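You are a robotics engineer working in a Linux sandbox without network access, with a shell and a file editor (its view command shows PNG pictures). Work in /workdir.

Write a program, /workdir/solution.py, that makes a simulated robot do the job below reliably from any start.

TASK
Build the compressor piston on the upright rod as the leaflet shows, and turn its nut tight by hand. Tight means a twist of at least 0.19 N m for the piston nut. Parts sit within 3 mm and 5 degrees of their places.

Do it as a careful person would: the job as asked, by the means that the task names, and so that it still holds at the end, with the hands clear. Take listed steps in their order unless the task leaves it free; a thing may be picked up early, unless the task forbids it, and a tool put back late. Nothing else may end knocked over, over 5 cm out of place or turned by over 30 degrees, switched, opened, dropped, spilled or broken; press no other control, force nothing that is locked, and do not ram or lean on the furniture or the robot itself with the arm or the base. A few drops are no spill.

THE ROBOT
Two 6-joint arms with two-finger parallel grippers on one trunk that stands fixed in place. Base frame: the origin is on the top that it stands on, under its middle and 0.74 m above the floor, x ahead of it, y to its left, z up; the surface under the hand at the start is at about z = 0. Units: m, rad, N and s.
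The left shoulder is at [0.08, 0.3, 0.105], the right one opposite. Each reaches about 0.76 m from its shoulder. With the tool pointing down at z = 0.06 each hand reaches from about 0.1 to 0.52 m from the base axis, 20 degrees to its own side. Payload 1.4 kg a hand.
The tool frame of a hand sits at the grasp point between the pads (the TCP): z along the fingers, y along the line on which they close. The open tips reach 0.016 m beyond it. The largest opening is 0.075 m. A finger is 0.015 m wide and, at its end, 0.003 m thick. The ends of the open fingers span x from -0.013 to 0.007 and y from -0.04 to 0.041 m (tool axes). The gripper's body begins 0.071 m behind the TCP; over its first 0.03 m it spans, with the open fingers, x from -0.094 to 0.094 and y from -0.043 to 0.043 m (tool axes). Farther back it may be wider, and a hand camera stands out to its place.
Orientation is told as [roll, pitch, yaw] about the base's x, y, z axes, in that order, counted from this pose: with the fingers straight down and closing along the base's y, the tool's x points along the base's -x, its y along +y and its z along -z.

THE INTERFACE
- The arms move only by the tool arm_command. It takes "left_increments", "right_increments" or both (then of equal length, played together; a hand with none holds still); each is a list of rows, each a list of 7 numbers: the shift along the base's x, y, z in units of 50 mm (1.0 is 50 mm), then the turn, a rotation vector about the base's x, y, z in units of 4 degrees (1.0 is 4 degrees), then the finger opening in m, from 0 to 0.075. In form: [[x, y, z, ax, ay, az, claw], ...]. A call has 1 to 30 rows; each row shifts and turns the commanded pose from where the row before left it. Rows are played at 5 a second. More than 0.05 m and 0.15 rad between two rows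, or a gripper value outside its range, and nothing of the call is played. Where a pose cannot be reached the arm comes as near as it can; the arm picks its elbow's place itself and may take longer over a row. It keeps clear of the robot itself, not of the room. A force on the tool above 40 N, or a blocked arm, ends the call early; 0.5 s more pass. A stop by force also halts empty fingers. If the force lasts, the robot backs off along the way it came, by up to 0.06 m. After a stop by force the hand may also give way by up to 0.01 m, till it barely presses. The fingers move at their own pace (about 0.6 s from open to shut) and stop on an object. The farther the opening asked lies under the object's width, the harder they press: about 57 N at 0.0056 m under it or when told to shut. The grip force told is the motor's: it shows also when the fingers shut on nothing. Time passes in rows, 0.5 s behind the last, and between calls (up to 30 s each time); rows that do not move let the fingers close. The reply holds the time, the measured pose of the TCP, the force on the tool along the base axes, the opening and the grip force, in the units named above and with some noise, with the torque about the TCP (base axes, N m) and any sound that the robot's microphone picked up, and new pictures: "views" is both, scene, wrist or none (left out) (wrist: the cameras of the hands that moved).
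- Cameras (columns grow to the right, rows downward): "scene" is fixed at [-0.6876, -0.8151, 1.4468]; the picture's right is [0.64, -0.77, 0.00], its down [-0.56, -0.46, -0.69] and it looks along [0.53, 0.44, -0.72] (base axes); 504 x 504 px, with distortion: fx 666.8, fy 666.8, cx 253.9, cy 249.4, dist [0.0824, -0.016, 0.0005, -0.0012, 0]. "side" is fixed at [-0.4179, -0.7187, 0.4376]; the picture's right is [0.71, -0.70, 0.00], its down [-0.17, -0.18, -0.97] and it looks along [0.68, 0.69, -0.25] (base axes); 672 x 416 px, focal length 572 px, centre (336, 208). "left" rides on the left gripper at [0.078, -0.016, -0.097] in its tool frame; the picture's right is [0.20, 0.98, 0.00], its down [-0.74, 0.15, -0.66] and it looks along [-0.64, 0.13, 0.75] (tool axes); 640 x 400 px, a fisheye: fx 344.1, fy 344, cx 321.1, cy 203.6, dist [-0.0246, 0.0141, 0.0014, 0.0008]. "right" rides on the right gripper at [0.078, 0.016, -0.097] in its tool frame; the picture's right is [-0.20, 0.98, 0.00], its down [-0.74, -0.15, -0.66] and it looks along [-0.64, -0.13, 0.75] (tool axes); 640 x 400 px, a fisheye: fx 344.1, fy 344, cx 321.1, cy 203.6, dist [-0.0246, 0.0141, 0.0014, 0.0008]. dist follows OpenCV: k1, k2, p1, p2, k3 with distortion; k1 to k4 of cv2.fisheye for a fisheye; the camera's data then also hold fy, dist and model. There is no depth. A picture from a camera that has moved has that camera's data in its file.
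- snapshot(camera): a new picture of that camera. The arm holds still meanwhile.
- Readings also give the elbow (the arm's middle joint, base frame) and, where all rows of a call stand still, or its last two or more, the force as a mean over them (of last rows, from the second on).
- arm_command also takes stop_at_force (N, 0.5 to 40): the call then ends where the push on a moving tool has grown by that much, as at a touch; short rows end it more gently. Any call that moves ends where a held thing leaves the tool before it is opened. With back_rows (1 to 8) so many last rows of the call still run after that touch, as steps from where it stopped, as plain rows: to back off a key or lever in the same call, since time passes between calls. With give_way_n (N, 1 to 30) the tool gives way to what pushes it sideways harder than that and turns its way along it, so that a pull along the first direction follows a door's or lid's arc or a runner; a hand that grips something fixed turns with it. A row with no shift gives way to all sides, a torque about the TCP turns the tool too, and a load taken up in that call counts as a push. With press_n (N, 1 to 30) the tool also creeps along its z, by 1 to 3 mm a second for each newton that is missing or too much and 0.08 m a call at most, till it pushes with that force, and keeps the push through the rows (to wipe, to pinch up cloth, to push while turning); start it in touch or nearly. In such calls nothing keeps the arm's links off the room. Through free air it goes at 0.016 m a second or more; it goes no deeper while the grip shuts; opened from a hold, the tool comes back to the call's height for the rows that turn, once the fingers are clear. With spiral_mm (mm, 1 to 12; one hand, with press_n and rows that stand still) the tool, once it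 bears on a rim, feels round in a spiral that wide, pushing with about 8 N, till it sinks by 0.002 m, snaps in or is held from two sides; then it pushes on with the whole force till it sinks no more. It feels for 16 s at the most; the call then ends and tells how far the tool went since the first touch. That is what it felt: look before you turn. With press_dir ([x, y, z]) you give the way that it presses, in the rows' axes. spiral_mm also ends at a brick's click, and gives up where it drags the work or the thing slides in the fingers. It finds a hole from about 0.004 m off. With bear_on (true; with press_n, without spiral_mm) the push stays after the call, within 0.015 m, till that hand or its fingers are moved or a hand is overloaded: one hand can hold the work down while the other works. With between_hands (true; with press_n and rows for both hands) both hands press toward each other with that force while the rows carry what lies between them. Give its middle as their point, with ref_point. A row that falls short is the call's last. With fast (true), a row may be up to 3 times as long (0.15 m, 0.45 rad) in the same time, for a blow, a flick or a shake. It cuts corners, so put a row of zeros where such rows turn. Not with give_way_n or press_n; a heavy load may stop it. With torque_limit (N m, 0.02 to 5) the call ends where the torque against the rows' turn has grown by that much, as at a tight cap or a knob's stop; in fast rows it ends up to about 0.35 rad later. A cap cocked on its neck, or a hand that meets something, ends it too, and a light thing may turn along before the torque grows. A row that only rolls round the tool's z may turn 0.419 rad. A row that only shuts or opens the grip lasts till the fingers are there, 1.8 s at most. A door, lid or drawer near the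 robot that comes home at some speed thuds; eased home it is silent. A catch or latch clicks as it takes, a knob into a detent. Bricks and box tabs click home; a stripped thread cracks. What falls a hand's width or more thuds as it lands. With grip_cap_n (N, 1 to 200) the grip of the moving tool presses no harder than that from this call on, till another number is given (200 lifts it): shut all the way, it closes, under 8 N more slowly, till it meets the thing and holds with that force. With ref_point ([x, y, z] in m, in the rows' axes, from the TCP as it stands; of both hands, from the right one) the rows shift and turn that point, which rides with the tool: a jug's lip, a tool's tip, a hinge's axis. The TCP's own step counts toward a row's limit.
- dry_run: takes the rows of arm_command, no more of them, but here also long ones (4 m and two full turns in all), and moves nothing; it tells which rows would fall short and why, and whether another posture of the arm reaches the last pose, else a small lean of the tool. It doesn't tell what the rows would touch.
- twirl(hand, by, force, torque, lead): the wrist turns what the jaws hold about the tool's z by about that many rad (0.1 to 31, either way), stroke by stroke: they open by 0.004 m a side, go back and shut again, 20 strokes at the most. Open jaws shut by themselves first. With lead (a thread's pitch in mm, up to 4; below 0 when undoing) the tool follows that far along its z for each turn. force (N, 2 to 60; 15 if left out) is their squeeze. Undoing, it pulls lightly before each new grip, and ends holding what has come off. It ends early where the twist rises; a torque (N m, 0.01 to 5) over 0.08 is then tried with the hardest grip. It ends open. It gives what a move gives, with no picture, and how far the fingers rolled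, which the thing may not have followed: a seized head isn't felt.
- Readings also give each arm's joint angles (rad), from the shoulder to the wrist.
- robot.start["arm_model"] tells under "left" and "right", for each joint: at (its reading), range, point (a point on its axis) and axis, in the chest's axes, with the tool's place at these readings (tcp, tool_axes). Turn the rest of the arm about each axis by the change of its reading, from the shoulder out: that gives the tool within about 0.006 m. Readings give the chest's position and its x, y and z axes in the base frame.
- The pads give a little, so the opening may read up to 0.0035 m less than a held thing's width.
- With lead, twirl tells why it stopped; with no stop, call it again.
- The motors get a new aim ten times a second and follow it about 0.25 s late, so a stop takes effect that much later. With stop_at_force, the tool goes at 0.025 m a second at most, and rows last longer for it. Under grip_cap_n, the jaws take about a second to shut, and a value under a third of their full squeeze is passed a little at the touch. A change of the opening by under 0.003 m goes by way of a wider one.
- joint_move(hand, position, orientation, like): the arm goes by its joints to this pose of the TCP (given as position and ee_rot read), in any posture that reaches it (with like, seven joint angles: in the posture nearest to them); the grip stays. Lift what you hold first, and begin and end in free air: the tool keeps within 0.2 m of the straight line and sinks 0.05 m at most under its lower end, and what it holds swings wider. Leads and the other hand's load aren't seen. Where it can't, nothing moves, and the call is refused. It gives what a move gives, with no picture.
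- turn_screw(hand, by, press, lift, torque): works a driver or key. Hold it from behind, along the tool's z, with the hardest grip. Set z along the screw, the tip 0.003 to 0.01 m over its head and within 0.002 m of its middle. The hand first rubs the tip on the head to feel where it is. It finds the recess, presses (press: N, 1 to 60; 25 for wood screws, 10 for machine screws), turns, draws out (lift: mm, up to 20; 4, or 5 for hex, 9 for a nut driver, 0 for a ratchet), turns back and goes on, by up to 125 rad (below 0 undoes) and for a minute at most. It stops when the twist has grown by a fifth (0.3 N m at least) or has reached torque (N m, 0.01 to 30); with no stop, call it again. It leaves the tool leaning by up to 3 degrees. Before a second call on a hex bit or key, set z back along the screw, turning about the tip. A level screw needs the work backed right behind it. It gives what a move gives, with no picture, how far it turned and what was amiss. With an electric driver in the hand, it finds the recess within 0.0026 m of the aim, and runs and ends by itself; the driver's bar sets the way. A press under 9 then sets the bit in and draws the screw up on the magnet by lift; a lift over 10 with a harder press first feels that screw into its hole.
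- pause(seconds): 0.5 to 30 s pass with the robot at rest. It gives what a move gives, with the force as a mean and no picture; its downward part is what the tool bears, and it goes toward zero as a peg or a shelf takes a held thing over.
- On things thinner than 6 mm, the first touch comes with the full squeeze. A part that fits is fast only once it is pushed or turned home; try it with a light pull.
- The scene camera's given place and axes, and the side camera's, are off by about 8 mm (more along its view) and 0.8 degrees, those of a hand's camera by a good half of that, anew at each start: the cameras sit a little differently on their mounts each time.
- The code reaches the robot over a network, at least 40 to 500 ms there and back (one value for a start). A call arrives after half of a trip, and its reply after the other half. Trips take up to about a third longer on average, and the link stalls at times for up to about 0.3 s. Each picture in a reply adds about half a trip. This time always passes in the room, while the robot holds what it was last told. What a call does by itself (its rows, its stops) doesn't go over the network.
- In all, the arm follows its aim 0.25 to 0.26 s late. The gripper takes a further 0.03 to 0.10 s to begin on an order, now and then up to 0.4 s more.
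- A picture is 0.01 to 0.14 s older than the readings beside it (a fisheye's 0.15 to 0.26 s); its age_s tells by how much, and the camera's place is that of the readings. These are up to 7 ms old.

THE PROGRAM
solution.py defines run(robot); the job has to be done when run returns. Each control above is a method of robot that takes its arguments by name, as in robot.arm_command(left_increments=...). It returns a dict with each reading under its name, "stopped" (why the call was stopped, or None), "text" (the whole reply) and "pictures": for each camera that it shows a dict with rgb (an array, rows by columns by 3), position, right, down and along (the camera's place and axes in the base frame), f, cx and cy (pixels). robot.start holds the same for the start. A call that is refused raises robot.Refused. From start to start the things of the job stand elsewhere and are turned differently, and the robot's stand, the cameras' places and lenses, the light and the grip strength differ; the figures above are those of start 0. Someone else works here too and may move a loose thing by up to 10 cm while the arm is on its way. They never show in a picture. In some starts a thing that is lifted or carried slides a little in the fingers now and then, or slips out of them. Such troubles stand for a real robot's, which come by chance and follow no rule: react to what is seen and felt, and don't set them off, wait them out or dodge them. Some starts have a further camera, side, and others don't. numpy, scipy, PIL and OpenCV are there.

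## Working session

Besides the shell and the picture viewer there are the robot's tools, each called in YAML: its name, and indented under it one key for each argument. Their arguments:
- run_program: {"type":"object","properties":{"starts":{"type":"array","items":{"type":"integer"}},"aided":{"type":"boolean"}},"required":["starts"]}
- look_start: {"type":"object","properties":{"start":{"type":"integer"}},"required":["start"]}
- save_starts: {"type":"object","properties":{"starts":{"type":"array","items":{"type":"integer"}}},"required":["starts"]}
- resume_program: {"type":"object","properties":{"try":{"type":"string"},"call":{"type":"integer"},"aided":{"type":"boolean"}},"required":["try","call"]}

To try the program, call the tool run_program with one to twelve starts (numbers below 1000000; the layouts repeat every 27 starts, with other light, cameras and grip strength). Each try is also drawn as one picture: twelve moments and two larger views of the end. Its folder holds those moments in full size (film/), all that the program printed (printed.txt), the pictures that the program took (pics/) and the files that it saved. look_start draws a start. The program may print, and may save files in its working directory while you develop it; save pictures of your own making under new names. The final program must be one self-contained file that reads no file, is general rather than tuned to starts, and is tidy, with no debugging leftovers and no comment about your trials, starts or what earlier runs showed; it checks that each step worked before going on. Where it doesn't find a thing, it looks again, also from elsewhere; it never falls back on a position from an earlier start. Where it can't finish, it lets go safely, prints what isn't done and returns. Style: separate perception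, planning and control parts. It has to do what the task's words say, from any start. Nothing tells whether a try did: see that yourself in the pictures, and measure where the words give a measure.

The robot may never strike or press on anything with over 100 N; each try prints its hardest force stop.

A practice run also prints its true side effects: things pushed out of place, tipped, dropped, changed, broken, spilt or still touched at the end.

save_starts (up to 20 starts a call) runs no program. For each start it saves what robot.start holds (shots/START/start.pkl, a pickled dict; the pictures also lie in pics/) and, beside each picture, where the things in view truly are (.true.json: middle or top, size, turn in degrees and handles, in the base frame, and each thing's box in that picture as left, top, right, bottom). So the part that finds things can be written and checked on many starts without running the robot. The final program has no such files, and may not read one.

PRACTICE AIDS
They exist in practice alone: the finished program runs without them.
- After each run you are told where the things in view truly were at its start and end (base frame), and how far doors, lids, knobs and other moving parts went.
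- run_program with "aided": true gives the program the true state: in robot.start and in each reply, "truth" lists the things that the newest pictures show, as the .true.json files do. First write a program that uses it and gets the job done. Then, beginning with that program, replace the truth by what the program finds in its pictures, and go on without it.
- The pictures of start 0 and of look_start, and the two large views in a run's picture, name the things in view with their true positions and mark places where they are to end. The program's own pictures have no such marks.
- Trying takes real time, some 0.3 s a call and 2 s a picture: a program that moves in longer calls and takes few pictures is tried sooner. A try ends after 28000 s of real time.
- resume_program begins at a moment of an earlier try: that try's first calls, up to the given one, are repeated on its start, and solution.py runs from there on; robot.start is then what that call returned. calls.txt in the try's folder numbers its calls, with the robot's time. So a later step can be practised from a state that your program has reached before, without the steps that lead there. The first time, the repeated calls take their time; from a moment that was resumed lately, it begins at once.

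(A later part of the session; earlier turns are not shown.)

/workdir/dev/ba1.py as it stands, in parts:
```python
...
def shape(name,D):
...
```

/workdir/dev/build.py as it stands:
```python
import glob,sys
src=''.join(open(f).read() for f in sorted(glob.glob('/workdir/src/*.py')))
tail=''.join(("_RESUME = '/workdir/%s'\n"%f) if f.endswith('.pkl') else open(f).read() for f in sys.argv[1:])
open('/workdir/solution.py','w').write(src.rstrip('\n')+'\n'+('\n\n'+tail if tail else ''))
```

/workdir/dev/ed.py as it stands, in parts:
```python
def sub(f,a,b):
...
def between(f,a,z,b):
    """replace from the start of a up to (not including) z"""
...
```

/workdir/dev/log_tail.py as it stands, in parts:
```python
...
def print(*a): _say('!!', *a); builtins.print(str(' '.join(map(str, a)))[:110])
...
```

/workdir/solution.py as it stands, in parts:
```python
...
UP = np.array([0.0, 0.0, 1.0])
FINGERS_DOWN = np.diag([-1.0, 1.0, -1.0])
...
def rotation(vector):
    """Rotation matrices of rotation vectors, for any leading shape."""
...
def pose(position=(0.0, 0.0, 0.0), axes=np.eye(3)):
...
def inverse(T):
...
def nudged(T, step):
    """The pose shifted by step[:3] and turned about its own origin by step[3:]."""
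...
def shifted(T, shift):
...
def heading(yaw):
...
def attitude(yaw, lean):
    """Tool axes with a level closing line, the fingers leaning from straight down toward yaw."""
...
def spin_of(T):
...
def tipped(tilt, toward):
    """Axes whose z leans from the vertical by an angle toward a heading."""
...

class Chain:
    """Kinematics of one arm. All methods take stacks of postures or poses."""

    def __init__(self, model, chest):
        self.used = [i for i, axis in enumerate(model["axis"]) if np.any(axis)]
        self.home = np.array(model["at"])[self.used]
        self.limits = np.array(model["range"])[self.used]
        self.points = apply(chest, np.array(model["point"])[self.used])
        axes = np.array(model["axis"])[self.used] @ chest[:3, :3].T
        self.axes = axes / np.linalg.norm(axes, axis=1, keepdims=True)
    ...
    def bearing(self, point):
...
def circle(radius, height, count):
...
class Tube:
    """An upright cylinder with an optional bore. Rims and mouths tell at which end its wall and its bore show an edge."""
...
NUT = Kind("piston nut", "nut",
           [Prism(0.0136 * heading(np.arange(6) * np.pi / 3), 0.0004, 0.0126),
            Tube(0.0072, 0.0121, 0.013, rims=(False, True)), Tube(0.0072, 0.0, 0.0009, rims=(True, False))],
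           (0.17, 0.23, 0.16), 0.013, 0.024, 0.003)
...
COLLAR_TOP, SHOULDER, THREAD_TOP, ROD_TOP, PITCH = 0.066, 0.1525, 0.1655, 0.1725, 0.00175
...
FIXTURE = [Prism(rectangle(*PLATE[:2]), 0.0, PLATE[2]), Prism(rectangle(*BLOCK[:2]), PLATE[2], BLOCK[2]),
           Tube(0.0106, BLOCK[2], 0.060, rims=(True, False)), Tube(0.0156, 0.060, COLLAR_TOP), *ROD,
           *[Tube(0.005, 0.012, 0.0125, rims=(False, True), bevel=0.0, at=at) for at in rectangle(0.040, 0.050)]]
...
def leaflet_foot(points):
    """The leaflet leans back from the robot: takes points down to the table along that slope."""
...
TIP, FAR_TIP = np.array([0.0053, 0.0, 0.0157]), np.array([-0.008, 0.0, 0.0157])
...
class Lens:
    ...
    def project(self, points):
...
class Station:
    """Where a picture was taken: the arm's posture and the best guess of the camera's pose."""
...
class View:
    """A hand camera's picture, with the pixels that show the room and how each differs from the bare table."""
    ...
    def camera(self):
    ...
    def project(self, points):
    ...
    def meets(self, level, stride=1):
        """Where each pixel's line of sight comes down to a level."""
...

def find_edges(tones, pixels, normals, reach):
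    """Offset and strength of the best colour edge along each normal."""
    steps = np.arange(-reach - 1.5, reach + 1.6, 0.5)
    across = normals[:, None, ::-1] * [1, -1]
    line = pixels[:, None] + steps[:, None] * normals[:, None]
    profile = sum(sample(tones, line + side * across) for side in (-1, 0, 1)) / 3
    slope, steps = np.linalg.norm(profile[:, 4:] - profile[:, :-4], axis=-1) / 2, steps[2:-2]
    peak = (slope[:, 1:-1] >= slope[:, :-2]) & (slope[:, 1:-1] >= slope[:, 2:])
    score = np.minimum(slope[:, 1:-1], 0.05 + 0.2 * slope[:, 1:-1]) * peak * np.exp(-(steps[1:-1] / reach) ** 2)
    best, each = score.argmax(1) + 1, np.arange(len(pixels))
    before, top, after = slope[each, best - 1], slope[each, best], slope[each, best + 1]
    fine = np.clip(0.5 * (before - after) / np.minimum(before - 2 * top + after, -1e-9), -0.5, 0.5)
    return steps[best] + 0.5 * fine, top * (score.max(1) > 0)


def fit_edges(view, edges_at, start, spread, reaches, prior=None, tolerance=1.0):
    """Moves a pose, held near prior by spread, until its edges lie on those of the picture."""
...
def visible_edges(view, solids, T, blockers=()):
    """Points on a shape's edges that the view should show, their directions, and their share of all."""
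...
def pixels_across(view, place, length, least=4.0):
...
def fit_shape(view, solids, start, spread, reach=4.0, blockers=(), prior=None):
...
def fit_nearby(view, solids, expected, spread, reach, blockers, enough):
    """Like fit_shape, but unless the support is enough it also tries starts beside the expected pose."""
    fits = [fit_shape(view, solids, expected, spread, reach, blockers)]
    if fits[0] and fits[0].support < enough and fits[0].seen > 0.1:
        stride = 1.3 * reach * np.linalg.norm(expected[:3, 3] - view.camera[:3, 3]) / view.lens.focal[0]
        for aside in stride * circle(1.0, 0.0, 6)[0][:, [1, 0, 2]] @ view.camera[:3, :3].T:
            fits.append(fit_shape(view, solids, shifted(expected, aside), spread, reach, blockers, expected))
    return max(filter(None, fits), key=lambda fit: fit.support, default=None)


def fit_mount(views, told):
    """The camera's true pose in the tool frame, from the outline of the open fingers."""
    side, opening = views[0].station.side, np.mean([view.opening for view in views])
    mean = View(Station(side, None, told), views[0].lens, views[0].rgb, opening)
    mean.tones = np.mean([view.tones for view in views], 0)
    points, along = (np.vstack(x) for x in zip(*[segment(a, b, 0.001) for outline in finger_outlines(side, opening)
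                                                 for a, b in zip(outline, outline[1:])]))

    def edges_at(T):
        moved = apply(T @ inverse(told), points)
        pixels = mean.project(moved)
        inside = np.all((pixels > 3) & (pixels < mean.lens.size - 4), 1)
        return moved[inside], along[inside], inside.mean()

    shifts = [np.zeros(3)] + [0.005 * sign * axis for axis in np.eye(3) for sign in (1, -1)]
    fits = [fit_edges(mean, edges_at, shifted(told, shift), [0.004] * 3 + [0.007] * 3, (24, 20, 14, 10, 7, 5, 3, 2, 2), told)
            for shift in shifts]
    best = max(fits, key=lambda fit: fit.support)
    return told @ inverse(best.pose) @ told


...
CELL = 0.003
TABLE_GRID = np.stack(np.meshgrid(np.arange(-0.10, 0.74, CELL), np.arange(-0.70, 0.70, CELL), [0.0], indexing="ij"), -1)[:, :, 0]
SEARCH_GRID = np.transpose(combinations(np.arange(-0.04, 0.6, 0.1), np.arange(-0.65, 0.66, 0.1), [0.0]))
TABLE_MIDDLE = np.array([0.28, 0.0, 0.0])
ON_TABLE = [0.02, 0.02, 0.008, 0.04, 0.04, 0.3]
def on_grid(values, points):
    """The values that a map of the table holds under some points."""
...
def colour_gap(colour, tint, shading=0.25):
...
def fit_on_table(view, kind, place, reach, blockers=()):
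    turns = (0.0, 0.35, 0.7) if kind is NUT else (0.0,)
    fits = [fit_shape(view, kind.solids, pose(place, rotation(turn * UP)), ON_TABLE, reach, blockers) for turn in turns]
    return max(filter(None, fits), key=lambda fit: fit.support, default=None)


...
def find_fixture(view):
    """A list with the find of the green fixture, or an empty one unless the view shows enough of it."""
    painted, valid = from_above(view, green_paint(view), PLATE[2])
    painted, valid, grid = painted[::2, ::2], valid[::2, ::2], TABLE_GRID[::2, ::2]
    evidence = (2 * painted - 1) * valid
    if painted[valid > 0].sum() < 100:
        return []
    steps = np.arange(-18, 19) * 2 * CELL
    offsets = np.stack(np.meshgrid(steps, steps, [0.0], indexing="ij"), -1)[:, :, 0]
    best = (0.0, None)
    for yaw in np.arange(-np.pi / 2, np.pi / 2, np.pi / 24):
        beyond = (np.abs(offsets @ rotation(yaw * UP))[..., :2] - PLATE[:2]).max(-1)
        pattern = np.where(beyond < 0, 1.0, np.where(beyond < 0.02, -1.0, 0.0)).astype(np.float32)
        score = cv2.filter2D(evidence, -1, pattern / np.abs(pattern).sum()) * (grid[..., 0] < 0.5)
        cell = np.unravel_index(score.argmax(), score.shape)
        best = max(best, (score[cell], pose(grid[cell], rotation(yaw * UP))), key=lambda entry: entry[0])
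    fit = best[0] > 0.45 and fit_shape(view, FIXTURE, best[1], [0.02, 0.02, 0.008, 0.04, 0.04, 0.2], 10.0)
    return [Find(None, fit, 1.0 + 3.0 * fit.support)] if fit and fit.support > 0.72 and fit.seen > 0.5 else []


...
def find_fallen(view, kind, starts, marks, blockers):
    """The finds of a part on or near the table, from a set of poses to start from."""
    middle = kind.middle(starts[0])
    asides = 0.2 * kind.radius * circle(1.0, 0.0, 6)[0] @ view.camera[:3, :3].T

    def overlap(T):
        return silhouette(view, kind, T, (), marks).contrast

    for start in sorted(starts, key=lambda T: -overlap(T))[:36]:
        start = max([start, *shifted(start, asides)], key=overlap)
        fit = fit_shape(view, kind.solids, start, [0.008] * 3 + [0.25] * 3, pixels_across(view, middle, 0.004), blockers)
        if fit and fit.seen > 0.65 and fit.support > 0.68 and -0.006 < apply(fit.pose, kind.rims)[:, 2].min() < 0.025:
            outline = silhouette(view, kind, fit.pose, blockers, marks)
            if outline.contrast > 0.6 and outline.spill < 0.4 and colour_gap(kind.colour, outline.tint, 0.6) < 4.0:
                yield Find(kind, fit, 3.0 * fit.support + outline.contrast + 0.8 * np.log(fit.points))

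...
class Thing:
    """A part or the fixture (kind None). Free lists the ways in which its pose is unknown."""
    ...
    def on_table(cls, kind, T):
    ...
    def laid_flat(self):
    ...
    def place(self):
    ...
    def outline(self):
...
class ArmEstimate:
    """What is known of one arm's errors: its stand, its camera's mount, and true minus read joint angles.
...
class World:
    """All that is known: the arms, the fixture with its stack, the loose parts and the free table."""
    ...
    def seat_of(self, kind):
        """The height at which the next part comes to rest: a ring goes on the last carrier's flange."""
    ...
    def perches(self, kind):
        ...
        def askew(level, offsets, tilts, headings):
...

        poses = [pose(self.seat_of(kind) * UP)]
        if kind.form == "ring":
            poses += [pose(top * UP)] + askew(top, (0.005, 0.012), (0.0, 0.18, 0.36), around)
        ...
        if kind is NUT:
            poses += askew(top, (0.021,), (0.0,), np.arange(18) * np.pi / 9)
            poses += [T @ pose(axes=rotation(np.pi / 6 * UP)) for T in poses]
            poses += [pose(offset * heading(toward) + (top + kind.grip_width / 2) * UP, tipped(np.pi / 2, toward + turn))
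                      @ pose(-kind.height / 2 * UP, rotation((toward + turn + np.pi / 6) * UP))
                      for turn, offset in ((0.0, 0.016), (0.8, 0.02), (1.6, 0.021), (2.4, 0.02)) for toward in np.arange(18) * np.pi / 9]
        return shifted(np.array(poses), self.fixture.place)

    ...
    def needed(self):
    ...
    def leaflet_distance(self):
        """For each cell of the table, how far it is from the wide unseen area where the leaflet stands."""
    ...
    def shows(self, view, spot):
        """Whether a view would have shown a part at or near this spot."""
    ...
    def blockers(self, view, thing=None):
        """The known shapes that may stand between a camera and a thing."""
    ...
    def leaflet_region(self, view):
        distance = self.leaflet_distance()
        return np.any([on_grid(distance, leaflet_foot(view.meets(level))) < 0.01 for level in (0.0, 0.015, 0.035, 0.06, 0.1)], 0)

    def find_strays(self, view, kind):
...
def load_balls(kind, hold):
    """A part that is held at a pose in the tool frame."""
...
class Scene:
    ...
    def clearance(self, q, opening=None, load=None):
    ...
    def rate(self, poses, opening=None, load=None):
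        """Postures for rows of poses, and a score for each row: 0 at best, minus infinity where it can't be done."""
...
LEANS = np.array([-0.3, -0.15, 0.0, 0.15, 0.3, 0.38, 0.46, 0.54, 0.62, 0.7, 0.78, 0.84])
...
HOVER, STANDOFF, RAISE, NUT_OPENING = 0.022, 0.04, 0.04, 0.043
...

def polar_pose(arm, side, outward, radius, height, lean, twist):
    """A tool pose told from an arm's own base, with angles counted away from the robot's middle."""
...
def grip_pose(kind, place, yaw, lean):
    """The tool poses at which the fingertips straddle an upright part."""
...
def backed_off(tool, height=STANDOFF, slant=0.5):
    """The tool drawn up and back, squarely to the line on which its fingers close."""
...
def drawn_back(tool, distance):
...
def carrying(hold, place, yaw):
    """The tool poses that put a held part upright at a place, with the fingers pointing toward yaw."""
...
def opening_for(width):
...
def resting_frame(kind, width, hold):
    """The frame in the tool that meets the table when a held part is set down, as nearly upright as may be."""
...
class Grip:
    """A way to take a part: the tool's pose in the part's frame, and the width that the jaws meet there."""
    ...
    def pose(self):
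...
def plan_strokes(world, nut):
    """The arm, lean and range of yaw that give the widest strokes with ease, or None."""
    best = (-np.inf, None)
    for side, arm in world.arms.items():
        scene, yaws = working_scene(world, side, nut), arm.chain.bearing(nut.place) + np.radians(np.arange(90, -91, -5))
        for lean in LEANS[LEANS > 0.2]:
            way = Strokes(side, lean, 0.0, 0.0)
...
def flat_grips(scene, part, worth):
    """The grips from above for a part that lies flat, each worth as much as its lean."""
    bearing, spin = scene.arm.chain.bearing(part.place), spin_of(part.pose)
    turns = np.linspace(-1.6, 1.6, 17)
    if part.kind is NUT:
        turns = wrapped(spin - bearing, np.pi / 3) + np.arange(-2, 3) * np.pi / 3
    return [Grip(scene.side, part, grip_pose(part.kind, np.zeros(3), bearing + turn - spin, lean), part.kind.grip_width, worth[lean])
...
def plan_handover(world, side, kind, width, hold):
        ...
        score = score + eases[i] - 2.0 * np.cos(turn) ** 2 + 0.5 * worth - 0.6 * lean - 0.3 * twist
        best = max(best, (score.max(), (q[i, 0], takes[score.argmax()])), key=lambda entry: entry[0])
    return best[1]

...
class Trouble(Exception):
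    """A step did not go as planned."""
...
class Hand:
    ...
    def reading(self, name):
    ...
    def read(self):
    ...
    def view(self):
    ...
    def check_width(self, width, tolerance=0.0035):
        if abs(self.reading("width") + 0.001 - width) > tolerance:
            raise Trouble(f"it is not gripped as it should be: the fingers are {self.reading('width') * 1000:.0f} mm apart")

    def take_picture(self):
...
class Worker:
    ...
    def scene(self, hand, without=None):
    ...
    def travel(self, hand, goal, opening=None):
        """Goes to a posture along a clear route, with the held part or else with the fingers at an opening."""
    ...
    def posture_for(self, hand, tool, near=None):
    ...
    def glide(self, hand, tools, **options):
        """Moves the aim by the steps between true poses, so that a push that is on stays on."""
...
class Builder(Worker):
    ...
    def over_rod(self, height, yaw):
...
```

View /workdir/dev/t.png

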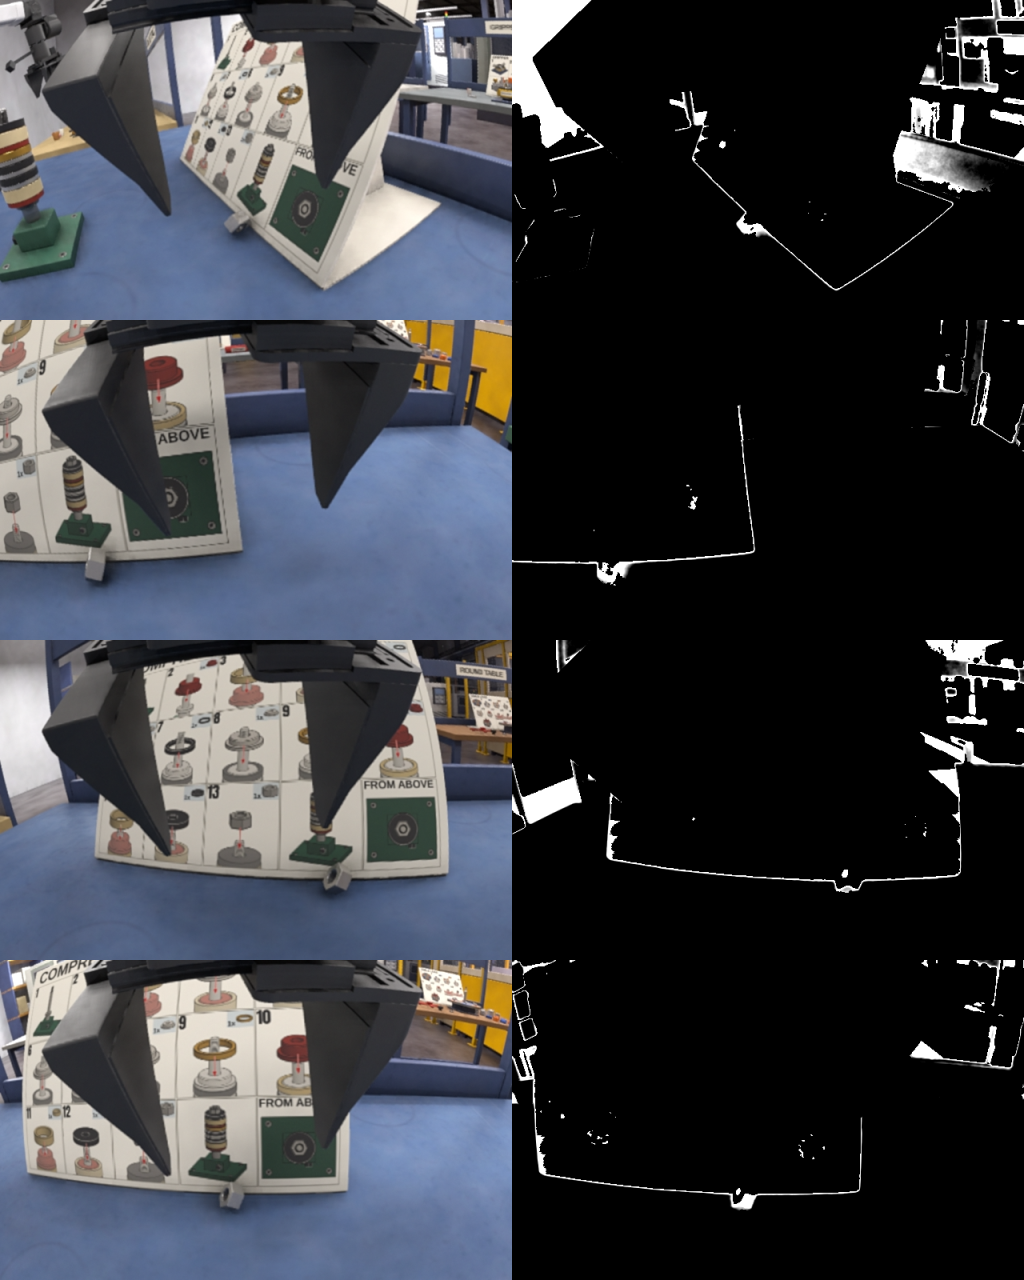

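```bash
cd /workdir; cp -r src dev/src_024; awk 'length>120 {print FILENAME":"FNR":"length": "$0}' src/*.py | cut -c1-230; python - <<'E'
import ast,re,collections
s=open('solution.py').read(); t=ast.parse(s)
defs=[]
for n in ast.walk(t):
    if isinstance(n,(ast.FunctionDef,ast.ClassDef)): defs.append(n.name)
for n in t.body+[b for c in t.body if isinstance(c,ast.ClassDef) for b in c.body]:
    if isinstance(n,ast.Assign):
        defs+=[x.id for tg in n.targets for x in ast.walk(tg) if isinstance(x,ast.Name)]
    if isinstance(n,ast.AnnAssign): defs.append(n.target.id)
uses=collections.Counter([n.id for n in ast.walk(t) if isinstance(n,ast.Name) and isinstance(n.ctx,ast.Load)]+[n.attr for n in ast.walk(t) if isinstance(n,ast.Attribute) and isinstance(n.ctx,ast.Load)])
print('unused',[d for d in defs if not uses[d]])
for f in ast.walk(t):
    if isinstance(f,ast.FunctionDef):
        loads={n.id for n in ast.walk(f) if isinstance(n,ast.Name) and isinstance(n.ctx,ast.Load)}
        st={n.id for n in ast.walk(f) if isinstance(n,ast.Name) and isinstance(n.ctx,ast.Store)}|{a.arg for a in f.args.args}
        u=st-loads-{'_','self','cls'}
        if u: print(f.name,u)
E
```

```text
src/b_shapes.py:26:122:     """An upright cylinder with an optional bore. Rims and mouths tell at which end its wall and its bore show an edge."""
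src/b_shapes.py:71:124:             first, last = np.where(rate < 0, np.maximum(first, cut), first), np.where(rate < 0, last, np.minimum(last, cut))
src/b_shapes.py:130:122:     solids = [Tube(0.025, 0.0, flange, 0.020, mouths=(False, True)), Tube(0.020, 0.0, height, 0.0071, rims=(False, True))]
src/c_perception.py:78:125:         hull, image = cv2.convexHull(np.round(self.project(points)).astype(np.int32)), np.zeros(self.rgb.shape[:2], np.uint8)
src/c_perception.py:144:123:         gain = np.stack([((view.project(points + 1e-5 * axis) - pixels) * normals).sum(1) / 1e-5 for axis in np.eye(3)], 1)
src/c_perception.py:210:125:     fits = [fit_edges(mean, edges_at, shifted(told, shift), [0.004] * 3 + [0.007] * 3, (24, 20, 14, 10, 7, 5, 3, 2, 2), told)
src/c_perception.py:219:129: TABLE_GRID = np.stack(np.meshgrid(np.arange(-0.10, 0.74, CELL), np.arange(-0.70, 0.70, CELL), [0.0], indexing="ij"), -1)[:, :, 0]
src/c_perception.py:227:121:     cells = np.clip(np.round((points[..., :2] - TABLE_GRID[0, 0, :2]) / CELL), 0, np.array(values.shape) - 1).astype(int)
src/c_perception.py:390:122:         swivels = [np.r_[0, 0, 0, angle * view.camera[:3, axis]] for angle in (-0.3, -0.15, 0.15, 0.3) for axis in (0, 2)]
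src/c_perception.py:391:121:         fits += [fit_shape(view, kind.solids, nudged(expected, step), spread, 1.5 * reach, blockers) for step in swivels]
src/c_perception.py:392:128:     return max((fit for fit in fits if fit and fit.support > 0.5 and fit.seen > 0.2), key=lambda fit: fit.support, default=None)
src/c_perception.py:403:122:     """The fit of a known part that lies in any way, or None. An upright carrier can look like one that is upside down."""
src/c_perception.py:436:130:     axes = np.vstack([tipped(tilt, np.linspace(0, 2 * np.pi, 1 + int(13 * abs(np.sin(tilt))), endpoint=False)) for tilt in tilts])
src/c_perception.py:458:121:         fit = fit_shape(view, kind.solids, start, [0.008] * 3 + [0.25] * 3, pixels_across(view, middle, 0.004), blockers)
src/c_perception.py:475:127:         fit = fit_shape(view, kind.solids, start, [0.004] * 3 + [0.12] * 3, pixels_across(view, start[:3, 3], 0.003), blockers)
src/d_estimation.py:260:121:             poses += [pose(offset * heading(toward) + (top + kind.grip_width / 2) * UP, tipped(np.pi / 2, toward + turn))
src/d_estimation.py:262:137:                       for turn, offset in ((0.0, 0.016), (0.8, 0.02), (1.6, 0.021), (2.4, 0.02)) for toward in np.arange(18) * np.pi / 9]
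src/d_estimation.py:305:124:         return np.vstack([SEARCH_GRID, self.fixture.place + (self.stack_top + 0.02) * UP if self.fixture else TABLE_MIDDLE])
src/d_estimation.py:337:123:         return part in self.parts and visible_edges(view, part.kind.solids, part.pose, self.blockers(view, part))[2] < 0.65
src/d_estimation.py:355:128:         return fit if stands_out and colour_gap(part.kind.colour, outline.tint, 0.25 if part.lies_flat else 0.6) < 7.5 else None
src/d_estimation.py:409:127:             part = Thing(find.kind, find.fit.pose) if find.fit.pose[2, 3] > 0.008 else Thing.on_table(find.kind, find.fit.pose)
src/d_estimation.py:424:124:         steel = [np.vstack([circle(tube.radius, z, 8)[0] + tube.at for z in (tube.low, tube.high)]) for tube in FIXTURE[2:]]
src/d_estimation.py:430:129:         return np.any([on_grid(distance, leaflet_foot(view.meets(level))) < 0.01 for level in (0.0, 0.015, 0.035, 0.06, 0.1)], 0)
src/d_estimation.py:441:123:         if kind is self.needed[0] and np.linalg.norm(view.camera[:3, 3] - self.fixture.place - self.stack_top * UP) < 0.35:
src/d_estimation.py:447:123:         """Adds a missing part that a view shows lying in any way, unless it was twice refuted there. Gives it, or None."""
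src/e_planning.py:17:123:         rim = [(x, thick) for x in np.linspace(TIP[0], far, 2 + int((TIP[0] - far) / 0.016))] + [(TIP[0], 0.0), (far, 0.0)]
src/e_planning.py:23:123:     return np.array([(x, y, -0.068, 0.008) for x in np.linspace(-0.087, -0.001, 9) for y in np.linspace(-0.036, 0.036, 7)])
src/e_planning.py:66:128:     """The least gap between balls and the solid fingers, for things so thin that they might pass between the fingers' balls."""
src/e_planning.py:70:134:     beyond = np.maximum([np.interp(z, levels, far) - x, -out, -0.07 - z], [x - TIP[0], out - np.interp(z, levels, thick), z - TIP[2]])
src/e_planning.py:89:130:         self.columns += [(part.middle, part.kind.radius, part.outline[:, 2].max()) for part in world.parts if part is not without]
src/e_planning.py:112:126:         """The arm's least gaps in each posture, to the things and to the robot. With no opening, the fingers are left out."""
src/e_planning.py:147:131: SURVEY = [(0.3, 0.30, 0.17, 0.2, 0.0), (0.4, 0.19, 0.16, 0.0, 0.1), (-0.15, 0.17, 0.14, -0.05, 0.0), (-0.7, 0.17, 0.16, 0.05, 0.0),
src/e_planning.py:148:131:           (-1.1, 0.17, 0.15, 0.0, -0.5), (-0.75, 0.22, 0.24, 0.4, 0.0), (-0.2, 0.30, 0.22, 0.35, 0.0), (0.2, 0.36, 0.08, 0.6, 0.0)]
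src/e_planning.py:150:124: DETOURS = [(0.3, 0.12, 0.4), (0.2, 0.14, 0.1), (0.14, 0.165, 0.12), (0.4, 0.13, 0.6), (0.22, 0.22, 0.3), (0.32, 0.26, 0.55),
src/e_planning.py:157:122:     return pose(arm.chain.base + radius * heading(sign * outward) + height * UP, attitude(sign * (outward + twist), lean))
src/e_planning.py:252:121:         return (self.side == other.side and np.linalg.norm(step[:3]) < 0.025) * np.exp(-(step[3:] @ step[3:]) / 0.3 ** 2)
src/e_planning.py:293:132:             tools = np.stack([way.pose(world.fixture.place + z * UP, yaws) for z in (world.stack_top + 0.01, THREAD_TOP + 0.01)], 1)
src/e_planning.py:299:135:                 best = max(best, (eases[start], replace(way, first=yaws[start], last=yaws[start + steps])), key=lambda entry: entry[0])
src/e_planning.py:317:133:     return [Grip(scene.side, part, grip_pose(part.kind, np.zeros(3), bearing + turn - spin, lean), part.kind.grip_width, worth[lean])
src/e_planning.py:368:127:     """How a held carrier can pass to the other hand: the giver's posture and the taker's pose in the part's frame, or None."""
src/e_planning.py:381:133:         twist = np.abs(postures[:, 0] - scene.arm.chain.home)[:, 4:].sum(1) + np.abs(q[i, 0] - world.arms[side].chain.home)[4:].sum()
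src/e_planning.py:396:135:     _, score = scene.rate(np.stack([tool, backed_off(tool), shifted(tool, RAISE * UP)], 1), opening_for(width), load_balls(kind, hold))
src/e_planning.py:427:129:     score = np.min([score for _, score in rated], 0) - 1.5 * across ** 2 - 0.2 * np.abs(turn) - 6 * distance - np.abs(lean - 0.5)
src/e_planning.py:452:129:         return np.all(scene.clearance(path, opening, load) >= needed) and height.min() > min(0.05, height[0], height[-1]) - 0.005
src/f_control.py:28:131:             why = self.reply["stopped"] or next((line for line in self.reply["text"].splitlines() if "out of reach" in line), None)
src/f_control.py:53:124:         return pose(self.reading("position"), Rotation.from_euler("xyz", self.reading("ee_rot")).as_matrix() @ FINGERS_DOWN)
src/f_control.py:60:133:         return View(Station(self.side, self.joints), self.lens, self.link.reply["pictures"][self.side]["rgb"], self.reading("width"))
src/f_control.py:63:126:         return max(1, int(np.ceil(max(np.linalg.norm(step[:3]) / self.STRIDE, np.linalg.norm(step[3:]) / self.SWING) / pace)))
src/f_control.py:105:124:             raise Trouble(f"it is not gripped as it should be: the fingers are {self.reading('width') * 1000:.0f} mm apart")
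src/f_control.py:162:137:         self.world = World({side: ArmEstimate(hand.chain, fit_mount(views[side], hand.told_mount)) for side, hand in self.hands.items()})
src/f_control.py:216:133:             self.visits += [(i == best and not stray) or bool(view and self.world.shows(view, spot)) for i, spot in enumerate(spots)]
src/f_control.py:265:123:         """Shifts the aim by what lies between the tool and a true pose, sideways only by a share. Gives the error left."""
src/f_control.py:409:123:         self.travel(taker, self.posture_for(taker, drawn_back(self.held_pose @ local, 0.06)), opening_for(kind.grip_width))
src/f_control.py:444:122:         self.travel(hand, self.posture_for(hand, carrying(resting_frame(kind, width, self.hold), spot + RAISE * UP, yaw)))
src/f_control.py:461:129:         postures = [self.posture_for(hand, self.over_rod(z, yaw)) for z in (ROD_TOP + HOVER, self.world.seat_of(self.held.kind))]
src/f_control.py:493:122:         """Lowers the held part with a light push, rubbing it round where it sticks. Tells whether it reached its seat."""
src/f_control.py:579:140:         return self.glide(hand, strokes.pose(self.world.nut.place - np.outer(sink * shares, UP), start + (end - start) * shares), **options)
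unused ['run']
edges {'eye'}
```

```bash
cd /workdir; cat dev/ed.py; cp solution.py dev/before_tidy.py; cat > dev/tidy1.py <<'E'
from ed import *
sub('b','''    """An upright cylinder with an optional bore. Rims and mouths tell at which end its wall and its bore show an edge."""''',
'''    """An upright cylinder with an optional bore. Rims and mouths tell at which ends its wall and bore show an edge."""''')
sub('b','''            first, last = np.where(rate < 0, np.maximum(first, cut), first), np.where(rate < 0, last, np.minimum(last, cut))
''','''            first = np.where(rate < 0, np.maximum(first, cut), first)
            last = np.where(rate < 0, last, np.minimum(last, cut))
''')
sub('b','''    solids = [Tube(0.025, 0.0, flange, 0.020, mouths=(False, True)), Tube(0.020, 0.0, height, 0.0071, rims=(False, True))]
''','''    solids = [Tube(0.025, 0.0, flange, 0.020, mouths=(False, True)),
              Tube(0.020, 0.0, height, 0.0071, rims=(False, True))]
''')
sub('c','''        hull, image = cv2.convexHull(np.round(self.project(points)).astype(np.int32)), np.zeros(self.rgb.shape[:2], np.uint8)
        return cv2.polylines(cv2.fillConvexPoly(image, hull, 1), [hull], True, 1, 7) > 0
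''','''        hull = cv2.convexHull(np.round(self.project(points)).astype(np.int32))
        image = cv2.fillConvexPoly(np.zeros(self.rgb.shape[:2], np.uint8), hull, 1)
        return cv2.polylines(image, [hull], True, 1, 7) > 0
''')
sub('c','''        gain = np.stack([((view.project(points + 1e-5 * axis) - pixels) * normals).sum(1) / 1e-5 for axis in np.eye(3)], 1)
''','''        gain = np.stack([((view.project(points + 1e-5 * axis) - pixels) * normals).sum(1) / 1e-5
                         for axis in np.eye(3)], 1)
''')
sub('c','''    fits = [fit_edges(mean, edges_at, shifted(told, shift), [0.004] * 3 + [0.007] * 3, (24, 20, 14, 10, 7, 5, 3, 2, 2), told)
            for shift in shifts]
''','''    spread, reaches = [0.004] * 3 + [0.007] * 3, (24, 20, 14, 10, 7, 5, 3, 2, 2)
    fits = [fit_edges(mean, edges_at, shifted(told, shift), spread, reaches, told) for shift in shifts]
''')
sub('c','''TABLE_GRID = np.stack(np.meshgrid(np.arange(-0.10, 0.74, CELL), np.arange(-0.70, 0.70, CELL), [0.0], indexing="ij"), -1)[:, :, 0]
''','''TABLE_GRID = level_grid(np.arange(-0.10, 0.74, CELL), np.arange(-0.70, 0.70, CELL))
''')
sub('c','''    offsets = np.stack(np.meshgrid(steps, steps, [0.0], indexing="ij"), -1)[:, :, 0]
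''','''    offsets = level_grid(steps, steps)
''')
sub('a','''class Chain:
''','''def level_grid(xs, ys):
    """Points at height 0, with a row for each x and a column for each y."""
    return np.stack(np.meshgrid(xs, ys, [0.0], indexing="ij"), -1)[:, :, 0]


class Chain:
''')
sub('c','''    cells = np.clip(np.round((points[..., :2] - TABLE_GRID[0, 0, :2]) / CELL), 0, np.array(values.shape) - 1).astype(int)
''','''    cells = np.round((points[..., :2] - TABLE_GRID[0, 0, :2]) / CELL)
    cells = np.clip(cells, 0, np.array(values.shape) - 1).astype(int)
''')
sub('c','''        swivels = [np.r_[0, 0, 0, angle * view.camera[:3, axis]] for angle in (-0.3, -0.15, 0.15, 0.3) for axis in (0, 2)]
        fits += [fit_shape(view, kind.solids, nudged(expected, step), spread, 1.5 * reach, blockers) for step in swivels]
    return max((fit for fit in fits if fit and fit.support > 0.5 and fit.seen > 0.2), key=lambda fit: fit.support, default=None)
''','''        swivelled = [nudged(expected, np.r_[0, 0, 0, angle * view.camera[:3, axis]])
                     for angle in (-0.3, -0.15, 0.15, 0.3) for axis in (0, 2)]
        fits += [fit_shape(view, kind.solids, start, spread, 1.5 * reach, blockers) for start in swivelled]
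    return best_fit(fit for fit in fits if fit and fit.support > 0.5 and fit.seen > 0.2)
''')
sub('c','''def find_edges(''','''def best_fit(fits):
    return max(filter(None, fits), key=lambda fit: fit.support, default=None)


def find_edges(''')
sub('c','''            fits.append(fit_shape(view, solids, shifted(expected, aside), spread, reach, blockers, expected))
    return max(filter(None, fits), key=lambda fit: fit.support, default=None)
''','''            fits.append(fit_shape(view, solids, shifted(expected, aside), spread, reach, blockers, expected))
    return best_fit(fits)
''')
sub('c','''    best = max(fits, key=lambda fit: fit.support)
    return told @ inverse(best.pose) @ told
''','''    return told @ inverse(best_fit(fits).pose) @ told
''')
sub('c','''    fits = [fit_shape(view, kind.solids, pose(place, rotation(turn * UP)), ON_TABLE, reach, blockers) for turn in turns]
    return max(filter(None, fits), key=lambda fit: fit.support, default=None)
''','''    starts = [pose(place, rotation(turn * UP)) for turn in turns]
    return best_fit(fit_shape(view, kind.solids, start, ON_TABLE, reach, blockers) for start in starts)
''')
sub('c','''    """The fit of a known part that lies in any way, or None. An upright carrier can look like one that is upside down."""''',
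'''    """The fit of a known part that lies in any way, or None. An upright carrier can look like one upside down."""''')
sub('c','''    axes = np.vstack([tipped(tilt, np.linspace(0, 2 * np.pi, 1 + int(13 * abs(np.sin(tilt))), endpoint=False)) for tilt in tilts])
''','''    axes = np.vstack([tipped(tilt, np.linspace(0, 2 * np.pi, 1 + int(13 * abs(np.sin(tilt))), endpoint=False))
                      for tilt in tilts])
''')
sub('c','''    asides = 0.2 * kind.radius * circle(1.0, 0.0, 6)[0] @ view.camera[:3, :3].T
''','''    asides = 0.2 * kind.radius * circle(1.0, 0.0, 6)[0] @ view.camera[:3, :3].T
    spread, reach = [0.008] * 3 + [0.25] * 3, pixels_across(view, middle, 0.004)
''')
sub('c','''        fit = fit_shape(view, kind.solids, start, [0.008] * 3 + [0.25] * 3, pixels_across(view, middle, 0.004), blockers)
''','''        fit = fit_shape(view, kind.solids, start, spread, reach, blockers)
''')
sub('c','''        fit = fit_shape(view, kind.solids, start, [0.004] * 3 + [0.12] * 3, pixels_across(view, start[:3, 3], 0.003), blockers)
''','''        spread, reach = [0.004] * 3 + [0.12] * 3, pixels_across(view, start[:3, 3], 0.003)
        fit = fit_shape(view, kind.solids, start, spread, reach, blockers)
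''')
sub('d','''            poses += askew(top, (0.021,), (0.0,), np.arange(18) * np.pi / 9)
            poses += [T @ pose(axes=rotation(np.pi / 6 * UP)) for T in poses]
            poses += [pose(offset * heading(toward) + (top + kind.grip_width / 2) * UP, tipped(np.pi / 2, toward + turn))
                      @ pose(-kind.height / 2 * UP, rotation((toward + turn + np.pi / 6) * UP))
                      for turn, offset in ((0.0, 0.016), (0.8, 0.02), (1.6, 0.021), (2.4, 0.02)) for toward in np.arange(18) * np.pi / 9]
''','''            beside = np.arange(18) * np.pi / 9
            poses += askew(top, (0.021,), (0.0,), beside)
            poses += [T @ pose(axes=rotation(np.pi / 6 * UP)) for T in poses]
            poses += [on_a_flat(offset * heading(toward), toward + turn)
                      for turn, offset in ((0.0, 0.016), (0.8, 0.02), (1.6, 0.021), (2.4, 0.02)) for toward in beside]
''')
sub('d','''        poses = [pose(self.seat_of(kind) * UP)]
''','''        def on_a_flat(offset, toward):
            return (pose(offset + (top + kind.grip_width / 2) * UP, tipped(np.pi / 2, toward))
                    @ pose(-kind.height / 2 * UP, rotation((toward + np.pi / 6) * UP)))

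        poses = [pose(self.seat_of(kind) * UP)]
''')
sub('d','''        return np.vstack([SEARCH_GRID, self.fixture.place + (self.stack_top + 0.02) * UP if self.fixture else TABLE_MIDDLE])
''','''        over_stack = self.fixture.place + (self.stack_top + 0.02) * UP if self.fixture else TABLE_MIDDLE
        return np.vstack([SEARCH_GRID, over_stack])
''')
sub('d','''        return part in self.parts and visible_edges(view, part.kind.solids, part.pose, self.blockers(view, part))[2] < 0.65
''','''        share_seen = visible_edges(view, part.kind.solids, part.pose, self.blockers(view, part))[2]
        return part in self.parts and share_seen < 0.65
''')
sub('d','''        return fit if stands_out and colour_gap(part.kind.colour, outline.tint, 0.25 if part.lies_flat else 0.6) < 7.5 else None
''','''        gap = colour_gap(part.kind.colour, outline.tint, 0.25 if part.lies_flat else 0.6)
        return fit if stands_out and gap < 7.5 else None
''')
sub('d','''            part = Thing(find.kind, find.fit.pose) if find.fit.pose[2, 3] > 0.008 else Thing.on_table(find.kind, find.fit.pose)
''','''            part = Thing(find.kind, find.fit.pose)
            if part.place[2] <= 0.008:
                part.laid_flat()
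''')
sub('d','''        steel = [np.vstack([circle(tube.radius, z, 8)[0] + tube.at for z in (tube.low, tube.high)]) for tube in FIXTURE[2:]]
''','''        steel = [np.vstack([circle(tube.radius, z, 8)[0] + tube.at for z in (tube.low, tube.high)])
                 for tube in FIXTURE[2:]]
''')
sub('d','''        distance = self.leaflet_distance()
        return np.any([on_grid(distance, leaflet_foot(view.meets(level))) < 0.01 for level in (0.0, 0.015, 0.035, 0.06, 0.1)], 0)
''','''        distance, levels = self.leaflet_distance(), (0.0, 0.015, 0.035, 0.06, 0.1)
        return np.any([on_grid(distance, leaflet_foot(view.meets(level))) < 0.01 for level in levels], 0)
''')
sub('d','''        if kind is self.needed[0] and np.linalg.norm(view.camera[:3, 3] - self.fixture.place - self.stack_top * UP) < 0.35:
''','''        to_stack = self.fixture.place + self.stack_top * UP - view.camera[:3, 3]
        if kind is self.needed[0] and np.linalg.norm(to_stack) < 0.35:
''')
sub('d','''        """Adds a missing part that a view shows lying in any way, unless it was twice refuted there. Gives it, or None."""''',
'''        """Adds and gives a missing part that a view shows lying in any way, unless it was twice refuted there."""''')
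sub('e','''        rim = [(x, thick) for x in np.linspace(TIP[0], far, 2 + int((TIP[0] - far) / 0.016))] + [(TIP[0], 0.0), (far, 0.0)]
''','''        back = [(x, thick) for x in np.linspace(TIP[0], far, 2 + int((TIP[0] - far) / 0.016))]
        rim = back + [(TIP[0], 0.0), (far, 0.0)]
''')
sub('e','''    return np.array([(x, y, -0.068, 0.008) for x in np.linspace(-0.087, -0.001, 9) for y in np.linspace(-0.036, 0.036, 7)])
''','''    return np.array([(x, y, -0.068, 0.008)
                     for x in np.linspace(-0.087, -0.001, 9) for y in np.linspace(-0.036, 0.036, 7)])
''')
sub('e','''    """The least gap between balls and the solid fingers, for things so thin that they might pass between the fingers' balls."""''',
'''    """The least gap between balls and the solid fingers, for things thin enough to pass between the fingers' balls."""''')
sub('e','''    beyond = np.maximum([np.interp(z, levels, far) - x, -out, -0.07 - z], [x - TIP[0], out - np.interp(z, levels, thick), z - TIP[2]])
''','''    beyond = np.maximum([np.interp(z, levels, far) - x, -out, -0.07 - z],
                        [x - TIP[0], out - np.interp(z, levels, thick), z - TIP[2]])
''')
sub('e','''        self.columns += [(part.middle, part.kind.radius, part.outline[:, 2].max()) for part in world.parts if part is not without]
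''','''        self.columns += [(part.middle, part.kind.radius, part.outline[:, 2].max())
                         for part in world.parts if part is not without]
''')
sub('e','''        """The arm's least gaps in each posture, to the things and to the robot. With no opening, the fingers are left out."""''',
'''        """The arm's least gaps in each posture, to the things and to the robot. No opening leaves the fingers out."""''')
between('e','SURVEY = [','def polar_pose','''
# Poses of a hand as polar_pose takes them; the detours give only radius, height and lean.
SURVEY = [(0.3, 0.30, 0.17, 0.2, 0.0), (0.4, 0.19, 0.16, 0.0, 0.1), (-0.15, 0.17, 0.14, -0.05, 0.0),
          (-0.7, 0.17, 0.16, 0.05, 0.0), (-1.1, 0.17, 0.15, 0.0, -0.5), (-0.75, 0.22, 0.24, 0.4, 0.0),
          (-0.2, 0.30, 0.22, 0.35, 0.0), (0.2, 0.36, 0.08, 0.6, 0.0)]
PARKED = (0.9, 0.25, 0.22, 0.3, 0.0)
DETOURS = [(0.3, 0.12, 0.4), (0.2, 0.14, 0.1), (0.14, 0.165, 0.12), (0.4, 0.13, 0.6), (0.22, 0.22, 0.3),
           (0.32, 0.26, 0.55), (0.42, 0.26, 0.7), (0.3, 0.32, 0.9)]


''')
sub('e','''    return pose(arm.chain.base + radius * heading(sign * outward) + height * UP, attitude(sign * (outward + twist), lean))
''','''    place = arm.chain.base + radius * heading(sign * outward) + height * UP
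    return pose(place, attitude(sign * (outward + twist), lean))
''')
sub('e','''        return (self.side == other.side and np.linalg.norm(step[:3]) < 0.025) * np.exp(-(step[3:] @ step[3:]) / 0.3 ** 2)
''','''        is_near = self.side == other.side and np.linalg.norm(step[:3]) < 0.025
        return is_near * np.exp(-(step[3:] @ step[3:]) / 0.3 ** 2)
''')
sub('e','''    best = (-np.inf, None)
    for side, arm in world.arms.items():
        scene, yaws''','''    best = (-np.inf, None)
    places = [world.fixture.place + z * UP for z in (world.stack_top + 0.01, THREAD_TOP + 0.01)]
    for side, arm in world.arms.items():
        scene, yaws''')
sub('e','''            tools = np.stack([way.pose(world.fixture.place + z * UP, yaws) for z in (world.stack_top + 0.01, THREAD_TOP + 0.01)], 1)
            score = scene.rate(tools, NUT_OPENING)[1]
''','''            score = scene.rate(np.stack([way.pose(place, yaws) for place in places], 1), NUT_OPENING)[1]
''')
sub('e','''                best = max(best, (eases[start], replace(way, first=yaws[start], last=yaws[start + steps])), key=lambda entry: entry[0])
''','''                if eases[start] > best[0]:
                    best = (eases[start], replace(way, first=yaws[start], last=yaws[start + steps]))
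''')
sub('e','''        best = max(best, (score.max(), (q[i, 0], takes[score.argmax()])), key=lambda entry: entry[0])
''','''        if score.max() > best[0]:
            best = (score.max(), (q[i, 0], takes[score.argmax()]))
''')
sub('c','''        best = max(best, (score[cell], pose(grid[cell], rotation(yaw * UP))), key=lambda entry: entry[0])
''','''        if score[cell] > best[0]:
            best = (score[cell], pose(grid[cell], rotation(yaw * UP)))
''')
sub('e','''    bearing, spin = scene.arm.chain.bearing(part.place), spin_of(part.pose)
    turns = np.linspace(-1.6, 1.6, 17)
    if part.kind is NUT:
''','''    kind, bearing, spin = part.kind, scene.arm.chain.bearing(part.place), spin_of(part.pose)
    turns = np.linspace(-1.6, 1.6, 17)
    if kind is NUT:
''')
sub('e','''    return [Grip(scene.side, part, grip_pose(part.kind, np.zeros(3), bearing + turn - spin, lean), part.kind.grip_width, worth[lean])
            for turn in turns for lean in LEANS]
''','''    return [Grip(scene.side, part, grip_pose(kind, np.zeros(3), yaw, lean), kind.grip_width, worth[lean])
            for yaw in bearing + turns - spin for lean in LEANS]
''')
sub('e','''    """How a held carrier can pass to the other hand: the giver's posture and the taker's pose in the part's frame, or None."""''',
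'''    """How a held carrier can pass to the other hand: the giver's posture and the taker's pose in the part's frame."""''')
sub('e','''        twist = np.abs(postures[:, 0] - scene.arm.chain.home)[:, 4:].sum(1) + np.abs(q[i, 0] - world.arms[side].chain.home)[4:].sum()
''','''        twist = (np.abs(postures[:, 0] - scene.arm.chain.home)[:, 4:].sum(1)
                 + np.abs(q[i, 0] - world.arms[side].chain.home)[4:].sum())
''')
sub('e','''    _, score = scene.rate(np.stack([tool, backed_off(tool), shifted(tool, RAISE * UP)], 1), opening_for(width), load_balls(kind, hold))
''','''    ways = np.stack([tool, backed_off(tool), shifted(tool, RAISE * UP)], 1)
    _, score = scene.rate(ways, opening_for(width), load_balls(kind, hold))
''')
sub('e','''    score = np.min([score for _, score in rated], 0) - 1.5 * across ** 2 - 0.2 * np.abs(turn) - 6 * distance - np.abs(lean - 0.5)
''','''    ease = np.min([score for _, score in rated], 0)
    score = ease - 1.5 * across ** 2 - 0.2 * np.abs(turn) - 6 * distance - np.abs(lean - 0.5)
''')
sub('e','''        return np.all(scene.clearance(path, opening, load) >= needed) and height.min() > min(0.05, height[0], height[-1]) - 0.005
''','''        stays_up = height.min() > min(0.05, height[0], height[-1]) - 0.005
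        return stays_up and np.all(scene.clearance(path, opening, load) >= needed)
''')
sub('f','''            why = self.reply["stopped"] or next((line for line in self.reply["text"].splitlines() if "out of reach" in line), None)
''','''            fell_short = (line for line in self.reply["text"].splitlines() if "out of reach" in line)
            why = self.reply["stopped"] or next(fell_short, None)
''')
sub('f','''        return pose(self.reading("position"), Rotation.from_euler("xyz", self.reading("ee_rot")).as_matrix() @ FINGERS_DOWN)
''','''        turn = Rotation.from_euler("xyz", self.reading("ee_rot")).as_matrix()
        return pose(self.reading("position"), turn @ FINGERS_DOWN)
''')
sub('f','''        return View(Station(self.side, self.joints), self.lens, self.link.reply["pictures"][self.side]["rgb"], self.reading("width"))
''','''        rgb = self.link.reply["pictures"][self.side]["rgb"]
        return View(Station(self.side, self.joints), self.lens, rgb, self.reading("width"))
''')
sub('f','''        return max(1, int(np.ceil(max(np.linalg.norm(step[:3]) / self.STRIDE, np.linalg.norm(step[3:]) / self.SWING) / pace)))
''','''        at_full_pace = max(np.linalg.norm(step[:3]) / self.STRIDE, np.linalg.norm(step[3:]) / self.SWING)
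        return max(1, int(np.ceil(at_full_pace / pace)))
''')
sub('f','''        if abs(self.reading("width") + 0.001 - width) > tolerance:
            raise Trouble(f"it is not gripped as it should be: the fingers are {self.reading('width') * 1000:.0f} mm apart")
''','''        apart = self.reading("width")
        if abs(apart + 0.001 - width) > tolerance:
            raise Trouble(f"it is not gripped as it should be: the fingers are {apart * 1000:.0f} mm apart")
''')
sub('f','''        self.world = World({side: ArmEstimate(hand.chain, fit_mount(views[side], hand.told_mount)) for side, hand in self.hands.items()})
''','''        self.world = World({side: ArmEstimate(hand.chain, fit_mount(views[side], hand.told_mount))
                            for side, hand in self.hands.items()})
''')
sub('f','''            self.visits += [(i == best and not stray) or bool(view and self.world.shows(view, spot)) for i, spot in enumerate(spots)]
''','''            self.visits += [(i == best and not stray) or bool(view and self.world.shows(view, spot))
                            for i, spot in enumerate(spots)]
''')
sub('f','''        """Shifts the aim by what lies between the tool and a true pose, sideways only by a share. Gives the error left."""''',
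'''        """Shifts the aim by what lies between the tool and a true pose, sideways by a share. Gives the error left."""''')
sub('f','''        self.travel(taker, self.posture_for(taker, drawn_back(self.held_pose @ local, 0.06)), opening_for(kind.grip_width))
''','''        ready = self.posture_for(taker, drawn_back(self.held_pose @ local, 0.06))
        self.travel(taker, ready, opening_for(kind.grip_width))
''')
sub('f','''        self.travel(hand, self.posture_for(hand, carrying(resting_frame(kind, width, self.hold), spot + RAISE * UP, yaw)))
''','''        above = carrying(resting_frame(kind, width, self.hold), spot + RAISE * UP, yaw)
        self.travel(hand, self.posture_for(hand, above))
''')
sub('f','''        postures = [self.posture_for(hand, self.over_rod(z, yaw)) for z in (ROD_TOP + HOVER, self.world.seat_of(self.held.kind))]
''','''        heights = (ROD_TOP + HOVER, self.world.seat_of(self.held.kind))
        postures = [self.posture_for(hand, self.over_rod(z, yaw)) for z in heights]
''')
sub('f','''        """Lowers the held part with a light push, rubbing it round where it sticks. Tells whether it reached its seat."""''',
'''        """Lowers the held part with a light push, rubbing it round where it sticks. Tells whether it got home."""''')
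sub('f','''        return self.glide(hand, strokes.pose(self.world.nut.place - np.outer(sink * shares, UP), start + (end - start) * shares), **options)
''','''        places = self.world.nut.place - np.outer(sink * shares, UP)
        return self.glide(hand, strokes.pose(places, start + (end - start) * shares), **options)
''')
E
PYTHONPATH=dev:$PYTHONPATH python dev/tidy1.py && python dev/build.py && awk 'length>120 {print FNR":"length": "$0}' solution.py; python -c "import solution"; grep -n -B3 -A12 "^SURVEY" solution.py; wc -l solution.py
```

```text
def sub(f,a,b):
    f='/workdir/src/'+{'a':'a_geometry','b':'b_shapes','c':'c_perception','d':'d_estimation','e':'e_planning','f':'f_control'}.get(f,f)+'.py'
    s=open(f).read(); assert s.count(a)==1,(f,a,s.count(a)); open(f,'w').write(s.replace(a,b))
def between(f,a,z,b):
    """replace from the start of a up to (not including) z"""
    f='/workdir/src/'+{'a':'a_geometry','b':'b_shapes','c':'c_perception','d':'d_estimation','e':'e_planning','f':'f_control'}.get(f,f)+'.py'
    s=open(f).read(); assert s.count(a)==1,(f,a,s.count(a)); i=s.index(a); j=s.index(z,i) if z else len(s); open(f,'w').write(s[:i]+b+s[j:])
1494-HOVER, STANDOFF, RAISE, NUT_OPENING = 0.022, 0.04, 0.04, 0.043
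1495-
1496-# Poses of a hand as polar_pose takes them; the detours give only radius, height and lean.
1497:SURVEY = [(0.3, 0.30, 0.17, 0.2, 0.0), (0.4, 0.19, 0.16, 0.0, 0.1), (-0.15, 0.17, 0.14, -0.05, 0.0),
1498-          (-0.7, 0.17, 0.16, 0.05, 0.0), (-1.1, 0.17, 0.15, 0.0, -0.5), (-0.75, 0.22, 0.24, 0.4, 0.0),
1499-          (-0.2, 0.30, 0.22, 0.35, 0.0), (0.2, 0.36, 0.08, 0.6, 0.0)]
1500-PARKED = (0.9, 0.25, 0.22, 0.3, 0.0)
1501-DETOURS = [(0.3, 0.12, 0.4), (0.2, 0.14, 0.1), (0.14, 0.165, 0.12), (0.4, 0.13, 0.6), (0.22, 0.22, 0.3),
1502-           (0.32, 0.26, 0.55), (0.42, 0.26, 0.7), (0.3, 0.32, 0.9)]
1503-
1504-
1505-def polar_pose(arm, side, outward, radius, height, lean, twist):
1506-    """A tool pose told from an arm's own base, with angles counted away from the robot's middle."""
1507-    sign = SIDES[side]
1508-    place = arm.chain.base + radius * heading(sign * outward) + height * UP
1509-    return pose(place, attitude(sign * (outward + twist), lean))
2475 solution.py
```

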